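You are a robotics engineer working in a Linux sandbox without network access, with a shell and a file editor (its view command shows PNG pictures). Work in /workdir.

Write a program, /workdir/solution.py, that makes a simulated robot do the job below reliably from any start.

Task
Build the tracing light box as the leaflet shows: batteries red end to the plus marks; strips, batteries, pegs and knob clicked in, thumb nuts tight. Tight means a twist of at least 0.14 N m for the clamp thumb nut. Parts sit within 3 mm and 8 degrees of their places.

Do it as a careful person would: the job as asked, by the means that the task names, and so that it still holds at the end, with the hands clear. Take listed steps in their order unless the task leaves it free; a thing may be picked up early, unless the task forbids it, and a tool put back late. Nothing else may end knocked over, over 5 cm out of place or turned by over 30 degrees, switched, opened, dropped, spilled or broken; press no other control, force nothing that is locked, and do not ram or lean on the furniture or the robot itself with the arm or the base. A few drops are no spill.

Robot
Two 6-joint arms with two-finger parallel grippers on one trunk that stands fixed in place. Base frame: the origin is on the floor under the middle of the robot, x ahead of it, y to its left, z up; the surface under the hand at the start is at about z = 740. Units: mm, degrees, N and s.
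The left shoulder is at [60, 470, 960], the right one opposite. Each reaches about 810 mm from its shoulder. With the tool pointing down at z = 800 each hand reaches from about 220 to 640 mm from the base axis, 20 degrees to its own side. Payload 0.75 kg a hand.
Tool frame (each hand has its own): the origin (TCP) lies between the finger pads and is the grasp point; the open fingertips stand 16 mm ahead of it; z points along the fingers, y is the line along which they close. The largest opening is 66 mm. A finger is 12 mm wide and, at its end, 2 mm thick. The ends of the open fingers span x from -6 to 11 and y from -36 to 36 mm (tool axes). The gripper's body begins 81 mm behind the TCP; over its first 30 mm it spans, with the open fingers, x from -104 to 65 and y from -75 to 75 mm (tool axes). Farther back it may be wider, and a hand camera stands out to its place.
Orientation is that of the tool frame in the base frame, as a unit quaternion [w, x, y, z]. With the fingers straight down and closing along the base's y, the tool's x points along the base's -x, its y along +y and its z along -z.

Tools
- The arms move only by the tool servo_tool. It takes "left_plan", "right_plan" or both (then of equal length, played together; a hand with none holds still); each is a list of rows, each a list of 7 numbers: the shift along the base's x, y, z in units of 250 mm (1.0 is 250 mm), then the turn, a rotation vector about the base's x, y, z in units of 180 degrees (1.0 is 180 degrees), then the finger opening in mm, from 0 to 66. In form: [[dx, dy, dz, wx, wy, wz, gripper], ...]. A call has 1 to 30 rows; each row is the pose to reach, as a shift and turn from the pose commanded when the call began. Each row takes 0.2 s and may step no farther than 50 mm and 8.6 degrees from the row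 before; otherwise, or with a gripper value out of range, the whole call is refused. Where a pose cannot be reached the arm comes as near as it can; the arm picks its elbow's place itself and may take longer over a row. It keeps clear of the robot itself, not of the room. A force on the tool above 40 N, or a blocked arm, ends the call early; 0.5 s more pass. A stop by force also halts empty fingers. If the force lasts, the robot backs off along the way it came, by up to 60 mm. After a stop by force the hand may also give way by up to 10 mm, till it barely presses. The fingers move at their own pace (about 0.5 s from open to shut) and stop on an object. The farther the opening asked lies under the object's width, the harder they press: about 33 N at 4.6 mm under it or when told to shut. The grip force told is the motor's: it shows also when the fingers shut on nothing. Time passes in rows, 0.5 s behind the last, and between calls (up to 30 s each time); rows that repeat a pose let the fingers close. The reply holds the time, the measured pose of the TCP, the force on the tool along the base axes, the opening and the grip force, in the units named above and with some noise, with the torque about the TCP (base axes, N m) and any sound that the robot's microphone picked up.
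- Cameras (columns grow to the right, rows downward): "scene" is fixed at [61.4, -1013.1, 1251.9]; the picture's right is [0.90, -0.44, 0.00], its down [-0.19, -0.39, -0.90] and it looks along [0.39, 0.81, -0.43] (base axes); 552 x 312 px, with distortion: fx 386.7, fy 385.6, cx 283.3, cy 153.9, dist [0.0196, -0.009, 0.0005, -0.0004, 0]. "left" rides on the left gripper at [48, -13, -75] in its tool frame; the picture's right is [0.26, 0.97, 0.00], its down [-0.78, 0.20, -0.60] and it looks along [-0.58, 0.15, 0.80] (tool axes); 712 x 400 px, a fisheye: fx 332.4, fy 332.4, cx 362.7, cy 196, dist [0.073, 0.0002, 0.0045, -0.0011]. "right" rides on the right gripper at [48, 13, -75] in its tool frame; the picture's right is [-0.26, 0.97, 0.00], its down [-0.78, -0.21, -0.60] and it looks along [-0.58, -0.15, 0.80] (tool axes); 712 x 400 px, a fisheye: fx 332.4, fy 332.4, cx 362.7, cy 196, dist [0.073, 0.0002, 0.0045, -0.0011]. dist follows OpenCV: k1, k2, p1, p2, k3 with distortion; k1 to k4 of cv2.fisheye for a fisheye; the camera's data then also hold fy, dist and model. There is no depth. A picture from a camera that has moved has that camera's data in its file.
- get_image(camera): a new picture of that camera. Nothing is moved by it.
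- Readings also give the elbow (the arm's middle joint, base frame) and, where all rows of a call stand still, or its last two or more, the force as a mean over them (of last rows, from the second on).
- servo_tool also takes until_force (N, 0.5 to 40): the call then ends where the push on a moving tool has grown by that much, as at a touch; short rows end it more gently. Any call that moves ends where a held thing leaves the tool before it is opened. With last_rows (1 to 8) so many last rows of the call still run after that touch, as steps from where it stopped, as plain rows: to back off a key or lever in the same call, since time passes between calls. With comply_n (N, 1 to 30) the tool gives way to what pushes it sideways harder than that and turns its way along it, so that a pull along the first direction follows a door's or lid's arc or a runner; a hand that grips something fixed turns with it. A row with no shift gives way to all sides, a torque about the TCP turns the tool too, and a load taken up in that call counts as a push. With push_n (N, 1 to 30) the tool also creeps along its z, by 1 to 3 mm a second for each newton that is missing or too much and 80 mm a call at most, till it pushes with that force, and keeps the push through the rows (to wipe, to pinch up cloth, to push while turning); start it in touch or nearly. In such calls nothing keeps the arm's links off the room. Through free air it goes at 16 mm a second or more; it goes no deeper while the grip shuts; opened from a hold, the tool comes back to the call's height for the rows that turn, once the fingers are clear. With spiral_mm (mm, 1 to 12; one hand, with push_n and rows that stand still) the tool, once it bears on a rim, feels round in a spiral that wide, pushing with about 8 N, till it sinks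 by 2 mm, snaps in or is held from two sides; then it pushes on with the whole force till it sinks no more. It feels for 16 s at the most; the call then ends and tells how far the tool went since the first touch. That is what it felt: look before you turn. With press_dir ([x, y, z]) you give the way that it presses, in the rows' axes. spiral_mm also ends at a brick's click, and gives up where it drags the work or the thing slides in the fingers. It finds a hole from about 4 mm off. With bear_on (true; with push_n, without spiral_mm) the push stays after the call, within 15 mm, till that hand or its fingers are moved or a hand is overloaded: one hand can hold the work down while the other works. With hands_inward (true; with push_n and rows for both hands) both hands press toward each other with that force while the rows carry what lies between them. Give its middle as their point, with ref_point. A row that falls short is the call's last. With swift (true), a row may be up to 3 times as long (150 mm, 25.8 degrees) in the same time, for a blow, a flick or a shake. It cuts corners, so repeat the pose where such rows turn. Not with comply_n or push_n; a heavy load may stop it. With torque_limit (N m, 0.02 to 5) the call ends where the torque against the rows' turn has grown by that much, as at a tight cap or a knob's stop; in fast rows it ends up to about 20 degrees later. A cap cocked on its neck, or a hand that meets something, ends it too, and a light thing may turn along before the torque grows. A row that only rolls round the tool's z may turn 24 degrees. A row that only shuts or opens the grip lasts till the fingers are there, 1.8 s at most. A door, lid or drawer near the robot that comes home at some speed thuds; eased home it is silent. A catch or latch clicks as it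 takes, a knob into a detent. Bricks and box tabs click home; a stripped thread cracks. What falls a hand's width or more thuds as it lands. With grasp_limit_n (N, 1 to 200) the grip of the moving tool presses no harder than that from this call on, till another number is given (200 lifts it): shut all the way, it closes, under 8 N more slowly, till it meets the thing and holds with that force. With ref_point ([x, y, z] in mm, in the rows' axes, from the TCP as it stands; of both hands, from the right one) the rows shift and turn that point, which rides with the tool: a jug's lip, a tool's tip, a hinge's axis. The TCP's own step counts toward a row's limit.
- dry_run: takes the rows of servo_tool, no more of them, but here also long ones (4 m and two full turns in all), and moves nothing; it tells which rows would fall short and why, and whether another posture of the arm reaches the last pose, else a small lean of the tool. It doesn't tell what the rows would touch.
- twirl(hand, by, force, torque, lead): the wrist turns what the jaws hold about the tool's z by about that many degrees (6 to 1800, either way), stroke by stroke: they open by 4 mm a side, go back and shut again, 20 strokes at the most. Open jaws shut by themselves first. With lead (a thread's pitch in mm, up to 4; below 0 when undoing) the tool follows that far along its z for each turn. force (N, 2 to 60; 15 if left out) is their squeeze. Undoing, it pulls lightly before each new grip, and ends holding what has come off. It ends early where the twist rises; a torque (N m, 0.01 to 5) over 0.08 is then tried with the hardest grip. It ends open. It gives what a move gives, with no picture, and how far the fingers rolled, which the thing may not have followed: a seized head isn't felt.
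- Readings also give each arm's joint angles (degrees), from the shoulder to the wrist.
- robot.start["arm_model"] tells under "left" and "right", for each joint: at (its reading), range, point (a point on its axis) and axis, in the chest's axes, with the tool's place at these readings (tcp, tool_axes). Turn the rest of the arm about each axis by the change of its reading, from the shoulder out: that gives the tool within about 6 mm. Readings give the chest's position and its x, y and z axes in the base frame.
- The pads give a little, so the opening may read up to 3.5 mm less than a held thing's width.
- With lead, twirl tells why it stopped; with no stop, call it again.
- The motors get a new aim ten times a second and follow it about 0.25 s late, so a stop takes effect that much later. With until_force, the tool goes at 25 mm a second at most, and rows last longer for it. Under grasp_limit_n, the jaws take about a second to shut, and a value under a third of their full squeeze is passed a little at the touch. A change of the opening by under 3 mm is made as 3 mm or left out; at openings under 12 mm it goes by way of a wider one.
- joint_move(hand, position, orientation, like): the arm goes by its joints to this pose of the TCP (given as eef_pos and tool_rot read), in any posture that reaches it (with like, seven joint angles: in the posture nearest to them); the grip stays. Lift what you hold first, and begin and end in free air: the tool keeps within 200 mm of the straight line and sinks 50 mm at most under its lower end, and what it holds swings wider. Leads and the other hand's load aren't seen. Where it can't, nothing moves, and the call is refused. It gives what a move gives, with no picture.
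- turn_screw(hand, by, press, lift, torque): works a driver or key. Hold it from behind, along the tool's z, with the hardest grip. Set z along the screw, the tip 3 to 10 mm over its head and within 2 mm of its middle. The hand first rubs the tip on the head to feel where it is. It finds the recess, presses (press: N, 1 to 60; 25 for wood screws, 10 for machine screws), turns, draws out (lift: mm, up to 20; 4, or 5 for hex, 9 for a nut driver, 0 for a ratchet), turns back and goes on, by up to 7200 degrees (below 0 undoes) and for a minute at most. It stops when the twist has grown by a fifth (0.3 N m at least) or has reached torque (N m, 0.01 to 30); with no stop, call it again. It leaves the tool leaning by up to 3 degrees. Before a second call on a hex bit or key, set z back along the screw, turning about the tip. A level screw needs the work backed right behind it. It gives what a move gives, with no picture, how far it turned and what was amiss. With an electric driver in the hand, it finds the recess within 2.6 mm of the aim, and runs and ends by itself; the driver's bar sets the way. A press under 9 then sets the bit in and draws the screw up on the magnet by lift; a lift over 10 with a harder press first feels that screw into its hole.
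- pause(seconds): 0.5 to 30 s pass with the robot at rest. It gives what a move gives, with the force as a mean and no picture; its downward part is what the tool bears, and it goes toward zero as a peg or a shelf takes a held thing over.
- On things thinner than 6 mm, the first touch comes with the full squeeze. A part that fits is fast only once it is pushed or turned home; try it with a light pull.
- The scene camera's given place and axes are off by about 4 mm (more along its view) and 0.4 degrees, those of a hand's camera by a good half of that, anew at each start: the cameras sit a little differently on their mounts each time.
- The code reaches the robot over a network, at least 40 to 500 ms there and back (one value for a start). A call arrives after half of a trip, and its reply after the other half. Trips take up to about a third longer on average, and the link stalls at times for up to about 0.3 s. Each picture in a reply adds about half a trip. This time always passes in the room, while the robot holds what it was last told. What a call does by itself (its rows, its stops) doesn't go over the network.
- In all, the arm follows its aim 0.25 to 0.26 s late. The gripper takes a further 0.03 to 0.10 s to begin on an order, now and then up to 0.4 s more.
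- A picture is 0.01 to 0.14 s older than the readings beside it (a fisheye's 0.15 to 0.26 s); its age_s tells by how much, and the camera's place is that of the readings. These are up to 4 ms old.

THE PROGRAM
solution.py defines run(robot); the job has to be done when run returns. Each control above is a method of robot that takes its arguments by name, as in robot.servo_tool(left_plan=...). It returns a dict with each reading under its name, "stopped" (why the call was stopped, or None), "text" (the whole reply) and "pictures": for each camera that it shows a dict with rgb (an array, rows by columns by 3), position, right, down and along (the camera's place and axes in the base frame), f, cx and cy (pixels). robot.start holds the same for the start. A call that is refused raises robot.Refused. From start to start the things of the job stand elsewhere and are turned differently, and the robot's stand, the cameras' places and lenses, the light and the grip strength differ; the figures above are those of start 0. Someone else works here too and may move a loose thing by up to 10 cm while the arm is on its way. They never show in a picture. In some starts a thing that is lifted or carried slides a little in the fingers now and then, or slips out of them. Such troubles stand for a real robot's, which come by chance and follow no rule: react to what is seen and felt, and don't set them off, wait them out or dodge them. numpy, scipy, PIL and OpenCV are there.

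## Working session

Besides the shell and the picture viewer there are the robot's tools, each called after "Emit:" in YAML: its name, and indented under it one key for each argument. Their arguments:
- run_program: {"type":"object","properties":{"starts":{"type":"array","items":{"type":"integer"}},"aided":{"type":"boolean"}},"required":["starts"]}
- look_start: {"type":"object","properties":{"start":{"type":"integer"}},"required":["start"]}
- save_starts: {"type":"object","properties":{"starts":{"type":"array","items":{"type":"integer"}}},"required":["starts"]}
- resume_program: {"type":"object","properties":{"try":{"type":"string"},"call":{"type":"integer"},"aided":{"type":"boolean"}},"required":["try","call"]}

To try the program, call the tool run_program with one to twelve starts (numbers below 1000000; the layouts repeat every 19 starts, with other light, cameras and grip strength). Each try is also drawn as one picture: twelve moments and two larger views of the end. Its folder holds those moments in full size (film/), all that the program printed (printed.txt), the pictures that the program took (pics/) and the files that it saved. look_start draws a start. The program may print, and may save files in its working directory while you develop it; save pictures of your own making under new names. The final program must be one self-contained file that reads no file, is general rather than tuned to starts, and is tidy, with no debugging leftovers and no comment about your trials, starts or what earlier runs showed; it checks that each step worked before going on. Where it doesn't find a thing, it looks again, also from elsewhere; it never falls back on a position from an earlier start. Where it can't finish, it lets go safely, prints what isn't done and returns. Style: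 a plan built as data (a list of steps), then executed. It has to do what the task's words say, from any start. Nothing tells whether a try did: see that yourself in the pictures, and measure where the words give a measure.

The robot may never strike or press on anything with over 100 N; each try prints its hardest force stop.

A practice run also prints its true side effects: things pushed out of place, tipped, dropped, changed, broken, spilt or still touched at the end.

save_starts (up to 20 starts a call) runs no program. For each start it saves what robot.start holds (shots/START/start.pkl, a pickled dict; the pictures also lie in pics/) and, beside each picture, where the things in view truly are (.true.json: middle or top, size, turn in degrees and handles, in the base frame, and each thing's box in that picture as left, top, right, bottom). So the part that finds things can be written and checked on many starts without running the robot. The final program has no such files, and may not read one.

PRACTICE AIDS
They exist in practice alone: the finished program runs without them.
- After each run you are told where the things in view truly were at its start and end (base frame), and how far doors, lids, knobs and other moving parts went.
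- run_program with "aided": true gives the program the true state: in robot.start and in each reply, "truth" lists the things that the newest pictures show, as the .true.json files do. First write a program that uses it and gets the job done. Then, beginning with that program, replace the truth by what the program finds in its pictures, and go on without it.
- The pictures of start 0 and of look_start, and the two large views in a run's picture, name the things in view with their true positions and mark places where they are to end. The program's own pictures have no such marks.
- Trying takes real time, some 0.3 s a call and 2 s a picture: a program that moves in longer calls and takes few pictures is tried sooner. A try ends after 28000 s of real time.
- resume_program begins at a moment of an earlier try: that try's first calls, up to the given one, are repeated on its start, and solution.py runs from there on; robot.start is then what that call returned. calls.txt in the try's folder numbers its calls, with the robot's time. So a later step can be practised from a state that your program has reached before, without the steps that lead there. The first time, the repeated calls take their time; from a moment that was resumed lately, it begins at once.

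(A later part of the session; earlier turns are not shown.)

```bash
cd /workdir; ls; wc -l src/*.py; cat src/e_things.py
```

```text
C0.pkl
P.json
__pycache__
bak
boxfit.py
build.py
dev
ex.py
fing.py
geo.py
grid.py
kin0.py
kinfit.py
lg
lib.py
mont.py
o1.py
pics
poses.pkl
py
runs
shots
solution.py
src
start0
t1.py
t2.py
tt.py
tt2.py
v
zoom.py
    95 src/a_base.py
   136 src/b_shape.py
   113 src/c_arm.py
   209 src/d_see.py
   142 src/e_things.py
   124 src/f_rig.py
   182 src/g_arm.py
   358 src/i_find.py
   314 src/j_plan.py
   224 src/k_world.py
   349 src/l_hands.py
   152 src/m_seat.py
   185 src/n_nuts.py
    66 src/p_plan.py
  2649 total
# ----------------------------------------------------------------------------------------------
# The kit. All places are in the board's frame: on the mat, under the middle of the four studs
# ----------------------------------------------------------------------------------------------

TABLE_LEVEL = -9.0
MAT_X, MAT_Y = (-225, 105), (-410, 330)
STUDS = [(70, -78), (70, 78), (-70, -78), (-70, 78)]
HOLDERS_X, HOLDERS_Y, SHAFT_X = (-26, 4, 34, 64), -135, -59
POCKETS_Y = (-58, -29, 0, 29, 58)
RACK_X, RACK_HOLES = -185, (-56, 0, 56)
RACK = 2    # which of the board's solids it is
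RAIL_TOP, WALL_TOP, STUD_TOP = 7.5, 29.6, 47.5
BOTH = (-1, 1)


def board_solids():
    parts = [block(MAT_X, MAT_Y, (-2, 0), "mat"), block(MAT_X, MAT_Y, (TABLE_LEVEL, -2), "wood"),
             block(span(RACK_X, 20), (-75, 75), (0, 8.8), "wood"),
             block((-80, 80), (-175, 90), (0, 10), "wood"), block((-60, 60), (-82, 82), (9, 10.3), "white"),
             rod(SHAFT_X, HOLDERS_Y, (10, 16), 8, "alloy"), rod(SHAFT_X, HOLDERS_Y, (16, 26), 3, "steel")]
    parts += [rod(RACK_X, y, (8.3, 8.85), 3.4, "hole") for y in RACK_HOLES]
    parts += [rod(x, y, (WALL_TOP, STUD_TOP), 2.8, "steel") for x, y in STUDS]
    for s in BOTH:
        parts += [block((s * 60, s * 80), (-90, 90), (10, WALL_TOP), "wood"),
                  block((-60, 60), (s * 82, s * 90), (10, WALL_TOP), "wood"),
                  block(span(10.3, 100), span(225 + s * 50, 9.8), (0, RAIL_TOP), "wood")]
        parts += [block(span(x, 25.3), span(225 + s * 60, 9.5), (0, RAIL_TOP), "wood") for x in (-180, -120)]
        for y in POCKETS_Y:
            parts += [block((s * 49, s * 53), span(y, 18.6), (10, 18.6), "black")]
            parts += [block((s * 38, s * 49), (y + t * 7, y + t * 9.3), (10, 17.8), "black") for t in BOTH]
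        for y, t in ((-175.7, -1), (90.7, 1)):
            parts += [block((s * 80.7, s * 86.6), (y - t * 14, y + t * 5.9), (0, 7.7), "wood"),
                      block((s * 66.7, s * 80.7), (y, y + t * 5.9), (0, 7.7), "wood")]
        parts += [block(span(x + s * 9.5, 4.4), span(y + t * 18, 4.4), (0, 4.7), "wood")
                  for x in (-170, -95) for y in (-245, -340.3) for t in BOTH]
    for x in HOLDERS_X:
        parts += [block(span(x, 8), span(HOLDERS_Y, 54), (10, 13.4), "black"),
                  block(span(x, 8), span(-169.4, 2), (10, 10.2), "red"),
                  block(span(x, 2), span(-169.4, 8), (10, 10.2), "red")]
        for s in BOTH:
            parts += [block(span(x, 12), (HOLDERS_Y + s * 26, HOLDERS_Y + s * 29), (10, 28), "steel")]
            parts += [block((x + t * 7.6, x + t * 10.3), span(HOLDERS_Y + s * 18, 5.6), (10, 20.9), "black") for t in BOTH]
    return parts


def grid_lines():
    marks = [(x, y, 0, 0, 1, 0) for x in np.arange(-210.2, 100, 50) for y in np.arange(-405, 315, 2.0)]
    marks += [(x, y, 0, 1, 0, 0) for y in np.arange(-390.2, 315, 50) for x in np.arange(-220, 100, 2.0)]
    return np.split(np.array(marks), 2, axis=1)


BOARD, GRID, HERE = Shape(board_solids()), grid_lines(), np.eye(4)
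FITTINGS = Shape(BOARD.solids[2:], 50)
RAILS = np.array([middle + half * (u, v, 1) for middle, half in zip(BOARD.middle, BOARD.half) if middle[2] + half[2] == RAIL_TOP
                  for u in np.linspace(-1, 1, 21) for v in BOTH])
TABLE = Shape([block((-250, 600), (-900, 900), (TABLE_LEVEL - 30, TABLE_LEVEL), "table")], 50)


def level(points):
    """The height of the bare mat or table at these places."""
    x, y = np.moveaxis(np.asarray(points)[..., :2], -1, 0)
    return np.where((x > MAT_X[0]) & (x < MAT_X[1]) & (y > MAT_Y[0]) & (y < MAT_Y[1]), 0.0, TABLE_LEVEL)


@dataclass
class Kind:
    """A sort of part. Its frame has z up when it is built in; a battery's z points to its red end."""
    shape: Shape
    paints: tuple         # those it is told by
    rests: list           # how it can lie: axes, and the turn about the vertical after which it looks the same
    pinches: list         # how it can be held: the line of the jaws, the width, the middle, and a cost
    twins: list           # the turns in its own frame that leave it as good as it was
    round: bool = False
    raised: float = 0.0   # by the rails that it is laid out on
    pitch: float = 0.0    # of a row of like marks along its x
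    sockets: tuple = ()   # places where it may stand upright in the rack


def drilled(x, y, zs, radius):
    return rod(x, y, (zs[0] - 0.02, zs[1] + 0.02), radius, "hole")


def bar(paint, ticks, holes):
    return Shape([block((-10, 10), (-90, 90), (-4, 4), paint)] + [drilled(0, y, (-4, 4), r) for y, r in holes]
                 + [block((-8, 8), span(y, 2), (3.9, 4.03), "white") for y in ticks])


def along(line, width, direction, offsets, cost_per_mm=0.0, cost=0.0):
    return [(line, width, direction * offset, cost + cost_per_mm * abs(offset)) for offset in offsets]


UP, SIDEWAYS, UPSIDE_DOWN, ROLLED = np.eye(3), rot(Y, 90), rot(X, 180), rot(X, 90)
HALF_TURNS, SPINS = [UP, rot(Z, 180)], [rot(Z, a) for a in np.arange(0, 360, 10)]
PEG_SOCKETS = tuple((RACK_X, y, 14.7) for y in RACK_HOLES)
BAR_RESTS = [(UP, 180), (SIDEWAYS, 360)]
BAR_PINCHES = along(X, 20, Y, (0, -30, 30, -48, 48, -64, 64), 0.012) + along(Z, 8, Y, (0, -48, 48), 0.012)
KINDS = {
    "panel": Kind(Shape([block((-80, 80), (-90, 90), (-2, 2), "white")]
                        + [block((-24.8, 24.8), (s * 80, s * 90), (2, 14), "grey") for s in BOTH]
                        + [drilled(x, y, (-2, 2), 3.5) for x, y in STUDS]),
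                  ("white", "grey"), [(UP, 180)], [(Y, 10, np.array([0, s * 85, 7]), 0) for s in BOTH], HALF_TURNS, raised=RAIL_TOP),
    "scale bar": Kind(bar("white", [], [(-78, 3.55), (78, 3.55)]), ("white",), BAR_RESTS, BAR_PINCHES, HALF_TURNS, raised=RAIL_TOP),
    "peg bar": Kind(bar("black", (-58, -20, 20, 58), [(-78, 3.55), (78, 3.55), (-40, 3.3), (0, 3.3), (40, 3.3)]),
                    ("black",), BAR_RESTS, BAR_PINCHES, HALF_TURNS, raised=RAIL_TOP),
    "battery": Kind(Shape([rod(0, 0, (-24.8, 11.2), 6.9, "blue"), rod(0, 0, (11.2, 24), 6.95, "red")]),
                    ("blue", "red"), [(SIDEWAYS, 360)], along(X, 14, Z, (0, -10, 10, -18, 18), 0.15), SPINS, True),
    "strip": Kind(Shape([block((-47.8, 47.8), (-5.85, 5.85), (-6.3, 6.2), "alloy"), block((-43, 43), (-5.2, 5.2), (6, 6.3), "white")]
                        + [block(span(x, 5), (-2.5, 2.5), (6, 6.5), "led") for x in np.arange(-35, 36, 10)]),
                  ("white", "led"), [(UP, 180), (ROLLED, 360), (UPSIDE_DOWN, 180)],
                  along(Y, 12, X, (0, -20, 20), 0.1) + along(Z, 13, X, (0, -25, 25), 0.02), HALF_TURNS, pitch=10),
    "nut": Kind(Shape([rod(0, 0, (-3.5, 6.4), 10.3, "brass"), rod(0, 0, (-6.4, -3.5), 7, "brass"), drilled(0, 0, (-6.4, 6.4), 3.1)]),
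                ("brass",), [(UP, 0), (SIDEWAYS, 360), (UPSIDE_DOWN, 0)], along(X, 20.6, Z, (1.5,)) + along(Z, 13, Z, (0,)), SPINS, True),
    "round peg": Kind(Shape([rod(0, 0, (-5.9, 5.9), 5.9, "orange"), rod(0, 0, (-12.5, -5.9), 2.8, "orange")]),
                      ("orange",), [(SIDEWAYS, 360), (UPSIDE_DOWN, 0)], along(X, 12, Z, (0,)), SPINS, True, sockets=PEG_SOCKETS),
    "flat peg": Kind(Shape([block((-3.5, 3.5), (-8.8, 8.8), (-5.9, 5.9), "orange"), block((-2.6, 2.6), (-2.9, 2.9), (-12.7, -5.9), "orange")]),
                     ("orange",), [(SIDEWAYS, 360), (ROLLED, 360), (UPSIDE_DOWN, 180), (rot(X, 49), 360)],
                     along(Y, 18, Z, (0,)) + along(X, 7, Z, (0,)), HALF_TURNS, sockets=PEG_SOCKETS),
    "knob": Kind(Shape([rod(0, 0, (-8, 8), 10.8, "black"), drilled(0, 0, (-8, 3), 3.4)]),
                 ("black",), [(UP, 0), (UPSIDE_DOWN, 0), (SIDEWAYS, 360)],
                 along(X, 22, Z, (0,)) + along(Z, 16, Z, (0,), cost=0.5), SPINS, True),
}


@dataclass(eq=False)
class Thing:
    name: str
    pose: np.ndarray
    worth: float      # how sure the pictures are of it
    built_in: bool = False
    clicked: bool = False       # or, for a nut, caught on its thread
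    setbacks: int = 0           # how often it could not be taken
    balks: int = 0              # how often it would not go home from its guides
    ambiguous: bool = False     # whether the pictures would also allow it to lie another way up
    laid: list = field(default_factory=list)    # how it has been laid down so far

    @property
    def kind(self):
        return KINDS[self.name]

    @property
    def shape(self):
        return self.kind.shape
```

```bash
cd /workdir; cat src/j_plan.py; cat /tmp/t4.py /tmp/t26.py
```

```text
# ----------------------------------------------------------------------------------------------
# Choosing how to hold a part
# ----------------------------------------------------------------------------------------------

DEPTHS = {7.0: 0.0, 5.5: 0.0, 4.0: 0.15, 2.5: 0.6, 1.0: 1.2, -0.5: 1.9, -2.0: 2.8}   # fingertips beyond the middle: cost
PLAYS = {6.5: 0.0, 3.5: 0.5}                                                            # room for each finger: cost
SHALLOW = (4, 6)                                                                        # which depths allow a steep tilt
TWISTS = [[(0, -15, 15, -30, 30), (-45, 45)], [(0, -12, 12), (-25, 25, -40, 40)]]       # for short and for long parts
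HOVER, LEAST_ROOM = 32.0, 0.9


@cache
def grips(name):
    """All the ways of holding a kind of part: the tool's poses in its frame, the widths and the costs."""
    kind, found = KINDS[name], []
    for line, width, middle, cost in kind.pinches:
        for sign, turn in itertools.product((1,) if kind.round and line is X else BOTH,
                                            (0,) if kind.round and line is Z else np.arange(0, 360, 5)):
            z = rot(line, turn) @ np.roll(line, 1)
            axes = frame(z, np.cross(sign * line, z))
            found += [(pose(middle - axes @ (TIP - depth * Z), axes), width, cost + extra) for depth, extra in DEPTHS.items()]
    tools, widths, costs = (np.array(column) for column in zip(*found))
    cameras = tools @ pose(CAMERA_PLACE, frame(CAMERA_VIEW, Y))
    seen = (kind.shape.skin[::3] - cameras[:, None, :3, 3]) @ cameras[:, :3, :3]
    unseen = (np.abs(seen[..., 0]) > 1.6 * seen[..., 2]) | (np.abs(seen[..., 1]) > 0.68 * seen[..., 2])
    return tools, widths, costs + 3 * unseen.mean(1)


def shun(arm, name, grip):
    """Makes a grip that has failed, and those much like it, dearer."""
    tools = grips(name)[0]
    like = (np.einsum("gij,ij->g", tools[:, :3, :3], grip[:3, :3]) > 2.97) & (np.linalg.norm(tools[:, :3, 3] - grip[:3, 3], axis=1) < 8)
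    arm.shunned[name] = arm.shunned.get(name, 0) + 0.7 * like


def twins(kind, T):
    return T @ np.array([pose(axes=axes) for axes in kind.twins])


def tilt_of(tools):
    return np.degrees(np.arccos(np.clip(-tools[..., 2, 2], -1, 1)))


def floor_room(tools, widths):
    """Roughly how far the hand stays above the bare mat and table."""
    tips = tools[..., :3, :3] @ TIP + tools[..., :3, 3]
    lowest_tip = tips[..., 2] - 4.8 * np.abs(tools[..., 2, 0]) - (widths / 2 + 2) * np.abs(tools[..., 2, 1])
    lowest_body = (tools[..., 2, :3] @ BODY_CORNERS.T).min(-1) + tools[..., 2, 3] - BODY_MARGIN
    return np.minimum(lowest_tip - level(tips), lowest_body - TABLE_LEVEL)


def ease(arm, tools, widths, spare=5):
    """How awkward these tool poses are for an arm; infinite where it cannot take them or the table is in the way."""
    cost = np.full(tools.shape[:-2], np.inf)
    near = tools[..., 2, 2] < -0.5
    tools = tools[near]
    joints, leeway = arm.leeway(tools)
    awkward = ((tilt_of(tools) / 38) ** 2 + (joints[:, 5] / 150) ** 2 + (joints[:, 3] / 100) ** 2
               + 2.5 * ramp(leeway, 22, 5) ** 2 + 0.6 * ramp(joints[:, 4], 35, 10)
               + 1.5 * ramp(-tools[:, 2, :3] @ CAMERA_VIEW, 0.55, 0.1) ** 2)
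    cost[near] = np.where((leeway > spare) & (floor_room(tools, np.broadcast_to(widths, near.shape)[near]) > 0.4), awkward, np.inf)
    return cost


def cramped(room):
    return 0.16 * np.maximum(3.4 - room, 0) ** 2


def way_out(tool):
    """The steepest way up in which the open fingers slide off what lies between them."""
    return unit(Z - tool[2, 1] * tool[:3, 1])


def upper_finger(tool):
    """The way to the higher of the two fingers; it shrinks to nothing where they are level."""
    return tool[:3, 1] * np.clip(tool[2, 1] / 0.3, -1, 1)


def best_tool(arms, tools, opening, others, onward, extra=0.0, spare=5):
    """Of some tool poses, the easiest that has room and from which the arm can go on by a shift: arm and pose."""
    arms, scene, best = list(arms), Scene(others), (np.inf, None, None)
    costs = np.array([np.maximum(ease(arm, tools, opening, spare), ease(arm, shifted(tools, onward), opening, 2)) + extra for arm in arms])
    for a, k in zip(*np.unravel_index(np.argsort(costs, axis=None)[:600], costs.shape)):
        if costs[a, k] >= best[0]:
            break
        room = hand_room(scene, tools[k], opening, 4)
        if room > LEAST_ROOM and costs[a, k] + cramped(room) < best[0]:
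            best = costs[a, k] + cramped(room), arms[a], tools[k]
    if best[1] is None:
        raise Trouble("there is no room for the fingers")
    return best[1:]


class Site:
    """The choices of an arm for one part at some poses: costs by pose and grip, made truer on demand."""

    def __init__(self, arm, name, poses, others, chosen=slice(None), leaning=False, twists=(0,)):
        self.lying, self.twist = np.repeat(poses, len(twists), axis=0), np.tile(np.abs(twists), len(poses))
        poses = np.array([moved(T, np.r_[0, 0, 0, 0, 0, twist]) for T in poses for twist in twists]) if any(twists) else poses
        self.arm, self.shape, self.poses, self.others = arm, KINDS[name].shape, poses, others
        self.grips, self.widths, self.own_cost = (column[chosen] for column in grips(name))
        self.own_cost = self.own_cost + arm.shunned.get(name, np.zeros(len(grips(name)[0])))[chosen]
        self.leaning = np.broadcast_to(leaning, len(poses))
        self.cost = np.full((len(poses), len(self.grips)), np.inf)
        downward = np.array(np.nonzero(poses[:, 2, :3] @ self.grips[:, :3, 2].T < -0.5))
        for m, g in np.array_split(downward, downward.size // 20000 + 1, axis=1):
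            self.cost[m, g] = ease(arm, poses[m] @ self.grips[g], self.widths[g]) + self.twist[m] / 6
        self.jaws, self.scenes, self.around = np.zeros(self.cost.shape), {}, Scene(others)

    def also(self, motion):
        """Strikes out the choices at which the arm could not go on with this motion of the part."""
        m, g = np.nonzero(np.isfinite(self.cost))
        stuck = self.arm.leeway(motion @ self.poses[m] @ self.grips[g])[1] < 4
        self.cost[m[stuck], g[stuck]] = np.inf
        return self

    def sift(self):
        """Strikes out at once the choices at which the ends of the fingers would meet something."""
        m, g = np.nonzero(np.isfinite(self.cost))
        if len(m):
            half = (self.widths[g] / 2 + min(PLAYS) + 0.15 * self.twist[m])[:, None, None] * Y
            ends, tools = finger_rings([0, 9, 27]).reshape(-1, 3) + half, self.poses[m] @ self.grips[g]
            points = np.concatenate([ends, ends * (1, -1, 1)], 1) @ tools[:, :3, :3].transpose(0, 2, 1) + tools[:, None, :3, 3]
            blocked = self.around.distance(points.reshape(-1, 3), 1).reshape(len(m), -1).min(1) < LEAST_ROOM
            self.cost[m[blocked], g[blocked]] = np.inf
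        return self

    def check(self, m, g):
        """Looks for room for the hand at one choice; tells whether that had been done before."""
        if self.jaws[m, g]:
            return True
        if m not in self.scenes:
            self.scenes[m] = Scene(self.others + ([] if self.leaning[m] else [(self.shape, self.lying[m])]))
        scene, tool, best = self.scenes[m], self.poses[m] @ self.grips[g], (np.inf, OPEN)
        if hand_room(self.around, tool, self.widths[g], 4) < LEAST_ROOM:
            self.cost[m, g] = np.inf
            return False
        for play, extra in [(min(PLAYS), 0.0)] if self.leaning[m] else PLAYS.items():
            jaws = self.widths[g] + 2 * play + 0.3 * self.twist[m]
            opened = shifted(tool, play * upper_finger(tool)) if self.leaning[m] else tool
            room = hand_room(scene, opened, jaws, 4)
            if room > LEAST_ROOM and hand_room(scene, shifted(opened, 12 * way_out(tool)), jaws, 4) > LEAST_ROOM:
                best = min(best, (extra + cramped(room), jaws))
            if best[0] < 0.5:
                break
        self.cost[m, g] += best[0]
        self.jaws[m, g] = best[1]
        return False

    def varied(self, count):
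        """The best grips that have room here, no two of them much alike, with their costs."""
        found, left = [], np.zeros(len(self.widths))
        for _ in range(900):
            total = self.own_cost + self.cost.min(0) + left
            g = total.argmin()
            if np.isinf(total[g]) or len(found) == count:
                break
            if self.check(self.cost[:, g].argmin(), g):
                found.append((g, total[g]))
                same = np.einsum("gij,ij->g", self.grips[:, :3, :3], self.grips[g, :3, :3]) > 2.985
                left[same & (np.linalg.norm(self.grips[:, :3, 3] - self.grips[g, :3, 3], axis=1) < 12)] = np.inf
        return np.array([g for g, _ in found], int), np.array([cost for _, cost in found])


@dataclass
class Move:
    """One arm takes a part with one grip and brings it to a pose."""
    cost: float
    arm: Arm
    grip: np.ndarray     # the tool in the part's frame
    width: float
    start: np.ndarray
    end: np.ndarray
    jaws: tuple          # the openings at the start and at the end
    choice: int          # which of the poses offered the end is
    leaning: bool        # whether the part is still to fall from there
    twist: float         # by how much the closing jaws must turn the part
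    lying: np.ndarray = None     # how the part will lie, if it is only laid down
    onward: float = 0.0          # and the cost of going on from there


def cheapest(start, end):
    """The best move from one site to another, or None."""
    for _ in range(6000):
        total = start.own_cost + start.cost.min(0) + end.cost.min(0)
        g = total.argmin()
        if np.isinf(total[g]):
            break
        m, n = start.cost[:, g].argmin(), end.cost[:, g].argmin()
        if start.check(m, g) and end.check(n, g):
            return Move(total[g], start.arm, start.grips[g], start.widths[g], start.poses[m], end.poses[n],
                        (start.jaws[m, g], end.jaws[n, g]), n, end.leaning[n], start.twist[m])
    return None


def goal(arm, name, target, others):
    """The site of a part's place."""
    site = Site(arm, name, twins(KINDS[name], target), others).also(pose(25 * Z))
    if name == "nut":
        site.also(target @ pose(axes=rot(Z, -45)) @ inv(target))
    site.cost *= 1.4
    return site.sift()


def direct_move(goals, name, lying, others):
    """The best way of taking a part straight to one of the sites of its place, or None."""
    moves = [cheapest(Site(end.arm, name, twins(KINDS[name], lying), others).sift(), end) for end in goals]
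    return min(filter(None, moves), key=lambda move: move.cost, default=None)


@cache
def leans(name, rest):
    """The turns from a way of lying out of which a part falls back into it, each with a cost."""
    kind, found = KINDS[name], [(np.eye(3), 0.0)]
    axes = kind.rests[rest][0]
    for line in (X, -X, Y, -Y):
        heights = np.array([set_down(kind, X, rot(line, a) @ axes)[2, 3] for a in range(60)])
        tipping = int(np.argmax(np.diff(heights[::2], append=-1) < 0)) * 2
        if heights.max() - heights[0] > 1 and heights[tipping] - heights[0] < 6:
            angles = {min(tipping - margin, most) for margin, most in ((4, 40), (8, 35), (12, 30), (22, 18))}
            found += [(rot(line, a), 0.3 + a / 60 + 6 / (tipping - a)) for a in angles if a > 8]
    return found


def free_spots(others):
    """Places on the mat with room about them, spread all over it."""
    places = np.array([(x, y, 3.0) for x in np.arange(MAT_X[0] + 25, MAT_X[1] - 20, 8) for y in np.arange(MAT_Y[0] + 25, MAT_Y[1] - 20, 8)])
    room = Scene(others).distance(places, 45)
    found = []
    while room.max() > 16:
        found.append(places[room.argmax()])
        room[np.linalg.norm(places - found[-1], axis=1) < 45] = 0
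    return found


def resting_places(arms, thing, goals, others):
    """Ways of laying a part on the mat: which rest, the pose, its cost, and the cost of going on, at worst and at best."""
    kind, standing = thing.kind, [(FITTINGS, HERE)] + [body for body in others if body[0] not in (BOARD, TABLE)]
    scene, found = Scene(standing), []
    for spot, (rest, (axes, period)) in itertools.product(free_spots(standing), enumerate(kind.rests)):
        for turn in np.arange(0, max(period, 1), 20):
            T = set_down(kind, spot, rot(Z, turn) @ axes)
            outline = apply(T, kind.shape.skin[::3])
            room = scene.distance(outline, 30).min() if kind.shape.size > 20 else scene.distance(T[None, :3, 3], 45)[0] - kind.shape.size
            if room > 7 and (level(outline + 0.2 * (outline - spot)) == 0).all():
                found.append((rest, T, 1.5 * ramp(room, 20, 7) if goals else 15 * ramp(room, 28, 7)))
    rests, poses, own_cost = (np.array(column) for column in zip(*found))
    for T in thing.laid + [thing.pose]:
        alike = np.einsum("nij,tij->nt", poses[:, :3, :3], twins(kind, T)[:, :3, :3]).max(1) > 2.7
        own_cost += 3 * alike * (np.linalg.norm(poses[:, :3, 3] - T[:3, 3], axis=1) < 30)
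    middle = np.mean([apply(arm.calibration.base_pose(), shoulder(arm.side)) for arm in arms], axis=0) + 280 * X
    worst = 25 + 12 * (poses[:, 2, 2] < -0.7) + 6 * (rests > 0) + np.linalg.norm((poses[:, :3, 3] - middle)[:, :2], axis=1) / 40
    best = worst.copy()
    for site, rest in itertools.product(map(copy, goals), set(rests)):
        own, tools = rests == rest, twins(kind, set_down(kind, X, kind.rests[rest][0]))[:, None] @ site.grips
        lying_cost = np.where(floor_room(tools, site.widths + 8) > 0.4, (tilt_of(tools) / 38) ** 2, np.inf)
        site.cost, site.jaws = site.cost + lying_cost.min(0), site.jaws.copy()
        for g, cost in zip(*site.varied(8)):
            for twin in twins(kind, HERE)[np.isfinite(lying_cost[:, g])]:
                there = ease(site.arm, poses[own] @ (twin @ site.grips[g]), site.widths[g] + 8, 9)
                best[own] = np.minimum(best[own], there + cost - lying_cost[:, g].min())
    return rests, poses, own_cost, worst, best


def laying_sites(arm, thing, others, twists, rests, lying, costs):
    """An arm's sites for taking a part and for laying it down, and which resting place each choice leads to."""
    kind, start = thing.kind, twins(thing.kind, thing.pose)
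    chosen = Site(arm, thing.name, start, others, twists=twists).sift().varied(22)[0]
    if not len(chosen):
        return None
    chosen = np.union1d(chosen, (chosen - chosen % len(DEPTHS))[:, None] + SHALLOW)
    far = np.linalg.norm(lying[:, :3, 3] - apply(arm.calibration.base_pose(), shoulder(arm.side)), axis=1)
    order, offers = (costs + np.maximum(far - 560, 0) / 25).argsort(), []
    for k in np.concatenate([order[rests[order] == rest][:50] for rest in set(rests)]):
        axes = kind.rests[rests[k]][0]
        for lean, cost in leans(thing.name, rests[k]):
            T = set_down(kind, lying[k, :3, 3], lying[k, :3, :3] @ axes.T @ lean @ axes)
            offers += [(k, twin, cost) for twin in twins(kind, T)[::3 if kind.round else 1]]
    which, poses, leaning = (np.array(column) for column in zip(*offers))
    end = Site(arm, thing.name, poses, others, chosen, leaning > 0)
    end.cost += (leaning + costs[which])[:, None]
    return Site(arm, thing.name, start, others, chosen, twists=twists).sift(), end, which


def detour(arms, thing, goals, others):
    """The best move that lays a part down where it can be taken better (without goals: out of the way), or None."""
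    rests, lying, own_cost, worst, onward = resting_places(arms, thing, goals, others)
    for twists in TWISTS[thing.shape.size > 30]:
        sites = list(filter(None, (laying_sites(arm, thing, others, twists, rests, lying, own_cost + onward) for arm in arms)))
        for checks in range(25, -1, -1):
            moves = [(move, which[move.choice]) for start, end, which in sites if (move := cheapest(start, end))]
            if not moves:
                break
            move, k = min(moves, key=lambda entry: entry[0].cost)
            direct = direct_move(goals, thing.name, lying[k], others) if onward[k] < worst[k] else None
            dearer = (direct.cost if direct else worst[k]) - onward[k]
            if dearer < 1 or not checks:
                return replace(move, lying=lying[k], onward=own_cost[k] + onward[k] + dearer, cost=move.cost + dearer)
            onward[k] += dearer
            for _, end, which in sites:
                end.cost[which == k] += dearer
    return None


def next_move(arms, thing, target, others, choosy):
    """Straight to the place, or by a detour where that cannot be or (if choosy) is clearly the harder way."""
    goals = [goal(arm, thing.name, target, others) for arm in arms]
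    direct = direct_move(goals, thing.name, thing.pose, others)
    if direct and (direct.cost < 5.5 or not choosy):
        return direct
    around = detour(arms, thing, goals, others)
    if direct and around and direct.cost < 1.5 + around.onward + 0.3 * (around.cost - around.onward):
        return direct
    return around or direct
from off import *
import resource
np.set_printoptions(precision=1,suppress=True,linewidth=200)
def show(t,m): return None if m is None else f'{m.arm.side} c{m.cost:.1f} tilt{tilt_of(m.start@m.grip):.0f}/{tilt_of(m.end@m.grip):.0f} w{m.width} j{m.jaws[0]:.0f}/{m.jaws[1]:.0f} tip{apply(m.grip,TIP)}'+('' if m.lying is None else f' LAY{m.lying[:2,3]} t{angle(m.lying[:3,2],Z):.0f} lean{askew(t.kind,m.end):.0f} on{m.onward:.1f}')
def chain(run,step,i=None,which=0):
    b=bench(run,step,i); st=PLAN[step]
    t=[t for t in b.things if t.name==st.part and not t.built_in][which]
    print(run,step,t.name,t.pose[:3,3],'t%.0f'%angle(t.pose[:3,2],Z))
    for n in range(5):
        t0=time.time(); m=next_move(b.arms.values(),t,st.place,b.surroundings(t),n<2); print('   ',show(t,m),'%.1fs'%(time.time()-t0),resource.getrusage(0).ru_maxrss//1000)
        if m is None or m.lying is None: break
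        t.pose=m.lying; t.laid.append(m.lying)
if __name__=='__main__':
    chain('023_45',10); chain('023_45',10,183); chain('023_27',10); chain('023_25',18); chain('023_20',19); chain('023_20',20); chain('023_45',6)
exec(open('/tmp/t4.py').read().split('if __name__')[0])
b=bench('030_71',10); t=[t for t in b.things if t.name=='strip' and not t.built_in][0]
for dx in (0,20,35,50,-50,-100):
    T=t.pose; t.pose=shifted(T,dx*X); t0=time.time(); d=b.plan_drag(t); t.pose=T
    print(dx,d and (d[0].side,tilt_of(d[1]),d[1][:3,:3].T,d[2],d[0].leeway(d[1]),d[0].leeway(shifted(d[1],d[2]))),time.time()-t0)
```

```bash
cd /workdir; cat src/l_hands.py
```

```text
# ----------------------------------------------------------------------------------------------
# Taking, carrying and putting down
# ----------------------------------------------------------------------------------------------

EASY_REACH = 580.0    # from a shoulder, seen from above


def turned_spread(axes, deviations):
    """The covariance of a step whose deviations are given along these axes."""
    both = np.kron(np.eye(2), axes[:3, :3])
    return both @ np.diag(np.square(deviations)) @ both.T


def nearest_twin(kind, T, like):
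    return max(twins(kind, T), key=lambda twin: np.trace(twin[:3, :3].T @ like[:3, :3]))


def finger_tools(point):
    """Tool poses in which the lowest edge of the shut fingers' end lies on a point."""
    turns = [rot(Z, azimuth) @ rot(Y, -tilt) @ DOWN @ rot(Z, roll) for tilt, azimuth, roll
             in itertools.product(np.arange(0, 58, 4), np.arange(0, 360, 10), (0, 90, 180, 270))]
    return np.array([pose(point - axes @ (TIP - (4.8, 2.1, 0) * np.clip(axes[2] / 0.1, -1, 1)), axes) for axes in turns])


class Hands(Bench):

    def refit(self, thing, pictures):
        """Fits a loose part afresh in close pictures, in whichever way it lies; tells whether it is there."""
        views, kind = [(picture, [(BOARD, HERE)] + self.bodies(thing)) for picture in pictures], thing.kind
        fit = fit_near(kind, thing.pose, views)
        for _ in range(2 * (kind.shape.size > 60)):
            fit = fit_near(kind, fit.pose, views)
        worth = worth_of(kind, fit, views)
        accounts = [(worth + 0.03, fit)]
        if kind.shape.size < 20 or len(kind.rests) > 1 and worth < 1.22 - 0.2 * bool(kind.raised) or kind.pitch and marked(kind, fit.pose, views) < 0.3:
            points = apply(fit.pose, kind.shape.skin)
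            floor = points[:, 2].min() if kind.raised or lying_flat(kind, thing.pose) is None else level(fit.pose[:3, 3])
            accounts += identify(kind, np.r_[(points.min(0) + points.max(0))[:2] / 2, floor], heading(fit.pose[:, 0]), views)
        thing.worth, fit = best_of(accounts)
        thing.ambiguous = any(worth > thing.worth - 0.06 and angle(other.pose[:3, 2], fit.pose[:3, 2]) > 35 for worth, other in accounts)
        thing.ambiguous |= kind.pitch > 0 and marked(kind, fit.pose, views) < 0.3
        if thing.worth > 0.7:
            thing.pose = nearest_twin(kind, fit.pose, thing.pose)
        trace("refit", thing, pictures[-1])
        return thing.worth > 0.7

    def refit_held(self, arm):
        """Looks how the part sits in the fingers, and gives its pose."""
        picture = self.look(arm)
        tool = picture.pose @ inv(self.calibration.mount(arm.side))
        views, kind = [(picture, [(BOARD, HERE)] + self.bodies(arm.held))], arm.held.kind
        fit = fit_body(views, kind.shape, tool @ arm.hold, turned_spread(tool, (1.2, 0.3, 1.2, 0.4, 3, 0.6)), (14, 6, 3), None, 40)
        slid = fit_part(kind, views, tool @ arm.hold, turned_spread(tool, (4, 0.5, 4, 1, 10, 1.5)), (30, 12, 5, 3))
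        if slid.match > fit.match + 0.08 or kind.pitch and slid.match > 0.3 and led_slip(kind, fit.pose, views):
            fit = slid
        if kind.sockets:
            tipped = [fit_body(views, kind.shape, moved(fit.pose, np.r_[0, 0, 0, by * tool[:3, 1]]),
                               turned_spread(tool, (1.5, 0.3, 1.5, 0.4, 5, 0.6)), (10, 5, 3)) for by in (-30, -15, 15, 30)]
            fit = max([fit] + tipped, key=lambda other: other.match + evidence(kind, other.pose, views)[0] + 0.1 * (other is fit))
            trace("tipped", [other is fit for other in tipped])
        trace("held", arm, fit, picture, fit is slid)
        if fit.match > 0.25:
            arm.hold = inv(tool) @ fit.pose
        return tool @ arm.hold

    def reach_for(self, arm, tool, jaws=None):
        joints = arm.solve(tool, 0)
        if joints is None:
            raise Trouble("a place is out of reach")
        if not (self.travel(arm, joints, jaws) or self.travel(arm, joints, jaws)):
            raise Trouble("the way is blocked")

    def over(self, arm, tool):
        """The lowest pose over a grip at which the hand has room to open wide."""
        scene = Scene(self.surroundings())
        poses = [shifted(tool, height * way_out(tool)) for height in HOVER + np.arange(0, 50, 7)]
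        return max(poses, key=lambda T: (arm.solve(T, 0) is not None, hand_room(scene, T, OPEN, 7)))

    def relocate(self, thing, pictures, within):
        """Looks for a part near where it was, however it may lie now; tells whether it is there."""
        allowed = self.free_cells() & (np.linalg.norm(MAP - thing.pose[:2, 3], axis=2) < within)
        found = search({thing.name: 1}, pictures, [(BOARD, HERE)] + self.bodies(thing), self.heights, allowed)
        if found:
            thing.pose = found[0].pose
        trace("relocate", thing, pictures[-1], bool(found))
        return bool(found) and self.refit(thing, pictures)

    def sight(self, thing, arm):
        """Makes sure of how a part lies that the arm's camera faces; in doubt it looks from other sides too."""
        pictures = [self.look(arm)]
        there = self.refit(thing, pictures) or self.relocate(thing, pictures, 130)
        for swing, tilt in SIDE_VIEWS:
            if there and thing.worth > 1.0 and not thing.ambiguous:
                break
            joints = self.viewpoint(arm, thing.pose[:3, 3], 150 if there else 230, swing, tilt)
            if joints is not None:
                self.travel(arm, joints, OPEN)
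                newest = self.look(arm)
                pictures = [picture for picture in pictures if picture.registered and newest.registered] + [newest]
                there = self.refit(thing, pictures) or self.relocate(thing, pictures, 130)
        if not there:
            self.things.remove(thing)
            self.duds.append(thing)
            raise Trouble(f"the {thing.name} is not where it was")

    def take(self, thing, move):
        """Takes a part as planned, unless a close look shows that it lies otherwise; tells which."""
        arm, planned = move.arm, thing.pose
        aim = inv(planned) @ move.start @ move.grip
        self.make_way(arm)
        self.reach_for(arm, self.over(arm, planned @ aim), OPEN)
        self.sight(thing, arm)
        tool, change = thing.pose @ aim, gap(planned, thing.pose)
        if norm(change[:3]) > 6 or norm(change[3:]) > 10 or arm.solve(tool, 1) is None:
            return False
        if norm(arm.miss(self.over(arm, tool))) > 15:
            self.reach_for(arm, self.over(arm, tool), OPEN)
        self.last_move = move
        for _ in range(3):
            arm.glide(shifted(tool, 12 * way_out(tool)), 10, move.jaws[0])
            arm.glide(tool, 6)
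            if norm(arm.miss(tool)) > 1.8:
                arm.glide(tool, 6)
            if norm(arm.miss(tool)) < 2.6:
                break
        trace("miss", arm.miss(tool))
        arm.set_jaws(0)
        squared, lying = tool @ inv(move.grip), nearest_twin(thing.kind, thing.pose, move.start)
        twist = norm(gap(squared, lying)[3:])
        if not move.width - 4.5 < arm.opening < move.width + 2 + 0.15 * twist:
            arm.set_jaws(max(move.jaws[0], arm.opening + 5))
            thing.setbacks += 1
            raise Trouble(f"the fingers missed the {thing.name}")
        jammed = np.clip((arm.opening - move.width + 0.5) / 0.2 / twist, 0, 1) if twist > 8 else 0
        arm.held, arm.hold = thing, inv(arm.tool) @ moved(squared, jammed * gap(squared, lying))
        arm.hold[1, 3] = inv(move.grip)[1, 3]
        self.lift(arm, 25, 10)
        return True

    def lift(self, arm, by, speed):
        """Lifts the held part. A nut over the box is first tried with a light pull, lest it take the box along."""
        start, thing = arm.tool, arm.held
        if thing.name == "nut" and (start @ arm.hold)[2, 3] > STUD_TOP - 5:
            arm.glide(shifted(start, 10 * Z), 5)
            thing.clicked = arm.tool[2, 3] - start[2, 3] < 4
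            trace("pull", arm.tool[2, 3] - start[2, 3])
            if thing.clicked:
                arm.glide(start, 5)
                raise Trouble("the nut's thread has caught")
        arm.glide(shifted(start, by * Z), speed)

    def let_go(self, arm, jaws):
        """Opens the fingers and draws them up off the part."""
        arm.relax()
        if arm.held:
            arm.held.pose, arm.held = arm.tool @ arm.hold, None
        arm.set_jaws(jaws)
        self.withdraw(arm)

    def withdraw(self, arm):
        for by in (14, 9, 4):
            if arm.solve(shifted(arm.tool, by * way_out(arm.tool)), -3) is not None:
                arm.glide(shifted(arm.tool, by * way_out(arm.tool)), 7)
                break
        scene, steps = Scene(self.surroundings()), [self.raised(arm, arm.exact_joints(), rise - by) for rise in range(30, 80, 8)]
        arm.follow(arm.sweep([max(steps, key=lambda joints: hand_room(scene, arm.tool_at(joints), OPEN, 5))], 8))
        arm.set_jaws(OPEN)

    def lay(self, move):
        """Lays the held part down on the mat, so that it comes to lie as planned."""
        arm, thing = move.arm, move.arm.held
        self.reach_for(arm, shifted(move.end @ move.grip, 20 * Z))
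        self.refit_held(arm)
        tool = move.end @ inv(arm.hold)
        if abs(gap(tool, move.end @ move.grip)[5]) > 12 or np.isinf(ease(arm, tool[None], move.width, 1)[0]):
            axes = (move.end @ move.grip @ arm.hold)[:3, :3]
            tool = set_down(thing.kind, move.end[:3, 3], axes) @ inv(arm.hold)
        tool[2, 3] += max(0.4 - floor_room(tool, move.width), 0)
        arm.glide(shifted(tool, -0.8 * Z), 6)
        arm.held, thing.pose, thing.laid = None, move.lying, thing.laid + [move.lying]
        arm.set_jaws(move.jaws[1])
        if move.leaning:
            arm.glide(shifted(arm.tool, 16 * unit(-tool[:3, 2] * (1, 1, 0.3))), 3)
        self.withdraw(arm)
        self.sight(thing, arm)

    def fetch(self, thing, target):
        """Takes a part so that it can be brought to its place, laying it down on the way if need be."""
        laid = drags = 0
        for _ in range(10):
            move = next_move(self.arms.values(), thing, target, self.surroundings(thing), laid < 2)
            trace("move", thing, move)
            stuck = move is None or thing.setbacks > 0
            if (stuck or move.twist > 20) and drags < (2 if move else 4) and (drag := self.plan_drag(thing, stuck)):
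                self.drag(thing, *drag)
                drags += 1
            elif move is None:
                if not self.unblock(thing):
                    break
            elif self.take(thing, move):
                if move.lying is None:
                    return move
                self.lay(move)
                laid += 1
        thing.setbacks += 1
        raise Trouble(f"the {thing.name} cannot be taken")

    def move_aside(self, thing):
        """Lays a part on a free spot of the mat; tells whether there is a way to."""
        for _ in range(3):
            move = detour(self.arms.values(), thing, [], self.surroundings(thing))
            trace("move", thing, move)
            if move is None:
                return False
            if self.take(thing, move):
                self.lay(move)
                return True
        return False

    def plan_drag(self, thing, hook):
        """How to drag a part off what it lies against, the shut fingers on top of it, or (with hook) from afar,
        the fingers behind it: the arm, the tool's pose and the shift, or None."""
        others, middle = self.surroundings(thing), thing.pose[:3, 3]
        outline = apply(thing.pose, thing.shape.skin)
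        standing = Scene([(BOARD if level(outline).max() < 0 else FITTINGS, HERE)] + others[2:])
        shoulders = apply(self.calibration.base_pose(), [shoulder(side) for side in SIDE])

        def room(shift):
            return standing.distance(outline + shift, 16).min()

        def too_far(shift):
            return hook * max(np.linalg.norm((middle + shift - shoulders)[:, :2], axis=1).min() - EASY_REACH, 0)
        if thing.kind.raised or room(0) < -3:
            return None
        shifts = [length * rot(Z, a) @ X for length in (14, 22, 30, 60) for a in range(0, 360, 15) if length <= 30 + too_far(0)]
        shifts = [shift for shift in shifts if (level(outline + shift + 8 * unit(shift)) == level(outline)).all()
                  and min(room(u * shift) for u in np.linspace(0.1, 0.9, 6)) > min(room(0), 1) - 0.8]
        for shift in sorted(shifts, key=lambda shift: too_far(shift) / 5 - room(shift))[:12]:
            point = np.r_[middle[:2], outline[:, 2].max()]
            if too_far(shift) < too_far(0) - 25:
                behind = middle - np.arange(60)[:, None] * unit(shift)
                point = np.r_[behind[np.argmax(Scene([(thing.shape, thing.pose)]).distance(behind) > 7), :2], point[2] - 3]
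            elif room(0) > min(room(shift) - 4, 10):
                continue
            with suppress(Trouble):
                passed = [(shape, shifted(T, -u * shift)) for u in np.linspace(0, 1, int(norm(shift) / 8) + 2) for shape, T in others]
                return *best_tool(self.arms.values(), finger_tools(point), 0, passed, shift, spare=1.5), shift
        return None

    def drag(self, thing, arm, tool, shift):
        """Drags a part as planned, unless a close look shows that it lies elsewhere."""
        planned = thing.pose
        self.make_way(arm)
        self.reach_for(arm, self.over(arm, tool), OPEN)
        self.sight(thing, arm)
        if norm(gap(planned, thing.pose)[:3]) > 10:
            return
        tool = shifted(tool, gap(planned, thing.pose)[:3])
        self.reach_for(arm, shifted(tool, 14 * Z), 0)
        arm.glide(shifted(tool, 5 * Z), 5)
        arm.glide(shifted(tool, -1.5 * Z), 3)
        trace("drag", arm, tool, 0)
        path = arm.leeway(np.array([shifted(tool, u * shift) for u in np.r_[0, 0, 0, eased(int(norm(shift) / 8) + 9), 1, 1]]))[0]
        arm.send(np.array(arm.leading(path, arm.joints)[0]) + arm.bend(path[-1], -5 * Z, apply(tool, TIP) + shift))
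        trace("drag", arm, shifted(tool, shift), 5)
        self.let_go(arm, 0)
        thing.pose = shifted(thing.pose, shift)
        self.sight(thing, arm)

    def unblock(self, thing):
        """Takes away a loose part that lies close beside this one; tells whether there was one."""
        outline = apply(thing.pose, thing.shape.skin)
        gaps = {other: Scene([(other.shape, other.pose)]).distance(outline, 30).min()
                for other in self.things if other is not thing and not other.built_in and other.shape.size < 60}
        return any(self.move_aside(other) for other in sorted(gaps, key=gaps.get) if gaps[other] < 22)

    def lift_clear(self, arm, by):
        if arm.held and arm.solve(shifted(arm.tool, 10 * Z), -3) is not None:
            self.lift(arm, 10, 5)
        arm.follow(arm.sweep([self.raised(arm, arm.exact_joints(), by)], 10))

    def put_aside(self, arm):
        """Lays the held part on a free spot of the mat, as it is held or with the hand more upright."""
        thing, others = arm.held, self.surroundings(arm.held)
        self.lift_clear(arm, 18)
        held, standing = self.refit_held(arm), [(FITTINGS, HERE)] + others[2:]
        scene, ahead = Scene(standing), arm.tool[:3, 2]
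        ways = list(itertools.product(np.arange(0, tilt_of(arm.tool) + 1, 20), free_spots(standing), np.arange(0, 360, 20)))
        poses = np.array([set_down(thing.kind, spot, rot(Z, turn) @ rot(np.cross(Z, ahead), raised) @ held[:3, :3]) for raised, spot, turn in ways])
        costs = np.array([way[0] / 4 + 10 * ramp(scene.distance(apply(T, thing.shape.skin[::3]), 15).min(), 15, 0) for way, T in zip(ways, poses)])
        tools = poses @ inv(arm.hold)
        tools[:, 2, 3] += np.maximum(1.5 - floor_room(tools, arm.opening + 12), 0)
        tool = best_tool([arm], tools, arm.opening + 12, others, 20 * Z, costs + tools[:, 2, 3] / 5)[1]
        self.reach_for(arm, shifted(tool, 20 * Z))
        arm.glide(tool, 6)
        self.let_go(arm, arm.opening + 12)

    def regain_board(self):
        """Finds the board anew, from high above."""
        for arm in self.arms.values():
            if arm.tool[2, 3] < 150:
                self.lift_clear(arm, 70)
            self.park(arm)
        self.find_board(LOOKOUTS)
        self.settle_board()

    def recover(self, thing):
        """Frees the hands after a trouble, and looks where the board and the part have got to."""
        for arm in self.arms.values():
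            if arm.held and arm.opening < EMPTY:
                below = (arm.tool @ arm.hold)[:3, 3]
                arm.held.pose = shifted(set_down(arm.held.kind, below, arm.held.kind.rests[0][0]), self.ground(below) * Z)
                arm.held = None
            if arm.held.clicked if arm.held else arm.jaws < OPEN:
                self.let_go(arm, arm.jaws or (arm.opening + 7) * (arm.opening > EMPTY))
        if self.unsettled is not None:
            self.regain_board()
        for arm in self.arms.values():
            if arm.held:
                self.put_aside(arm)
        self.calibration.board_moved(1.5, 0.3)
        if thing in self.things:
            point = thing.pose[:3, 3]
            for arm in sorted(self.arms.values(), key=lambda arm: -arm.leeway(pose(point, DOWN))[1]):
                joints = self.viewpoint(arm, point, 190)
                if joints is not None:
                    self.make_way(arm)
                    self.travel(arm, joints, OPEN)
                    return self.sight(thing, arm)

    def choose(self, name, target):
        """The loose part of a kind that is best taken next; if none is known, it is looked for."""
        for round_trip in (SECOND_SURVEY, SURVEY, None):
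            self.duds += [thing for thing in self.things if thing.setbacks > 2 and not thing.built_in]
            self.things = [thing for thing in self.things if thing not in self.duds]
            loose = [thing for thing in self.things if thing.name == name and not thing.built_in]
            if loose or round_trip is None:
                break
            self.take_stock(self.survey(round_trip))
            trace("stock", self)
        if not loose:
            raise Trouble(f"no {name} can be found")

        def effort(thing):
            others = self.surroundings(thing)
            move = direct_move([goal(arm, name, target, others) for arm in self.arms.values()], name, thing.pose, others)
            return (move.cost if move else 20) + 6 * ramp(thing.worth, 1.1, 0.6) + 25 * thing.setbacks - 20 * (thing is self.begun)
        self.begun = loose[0] if len(loose) == 1 else min(loose, key=effort)
        return self.begun
```

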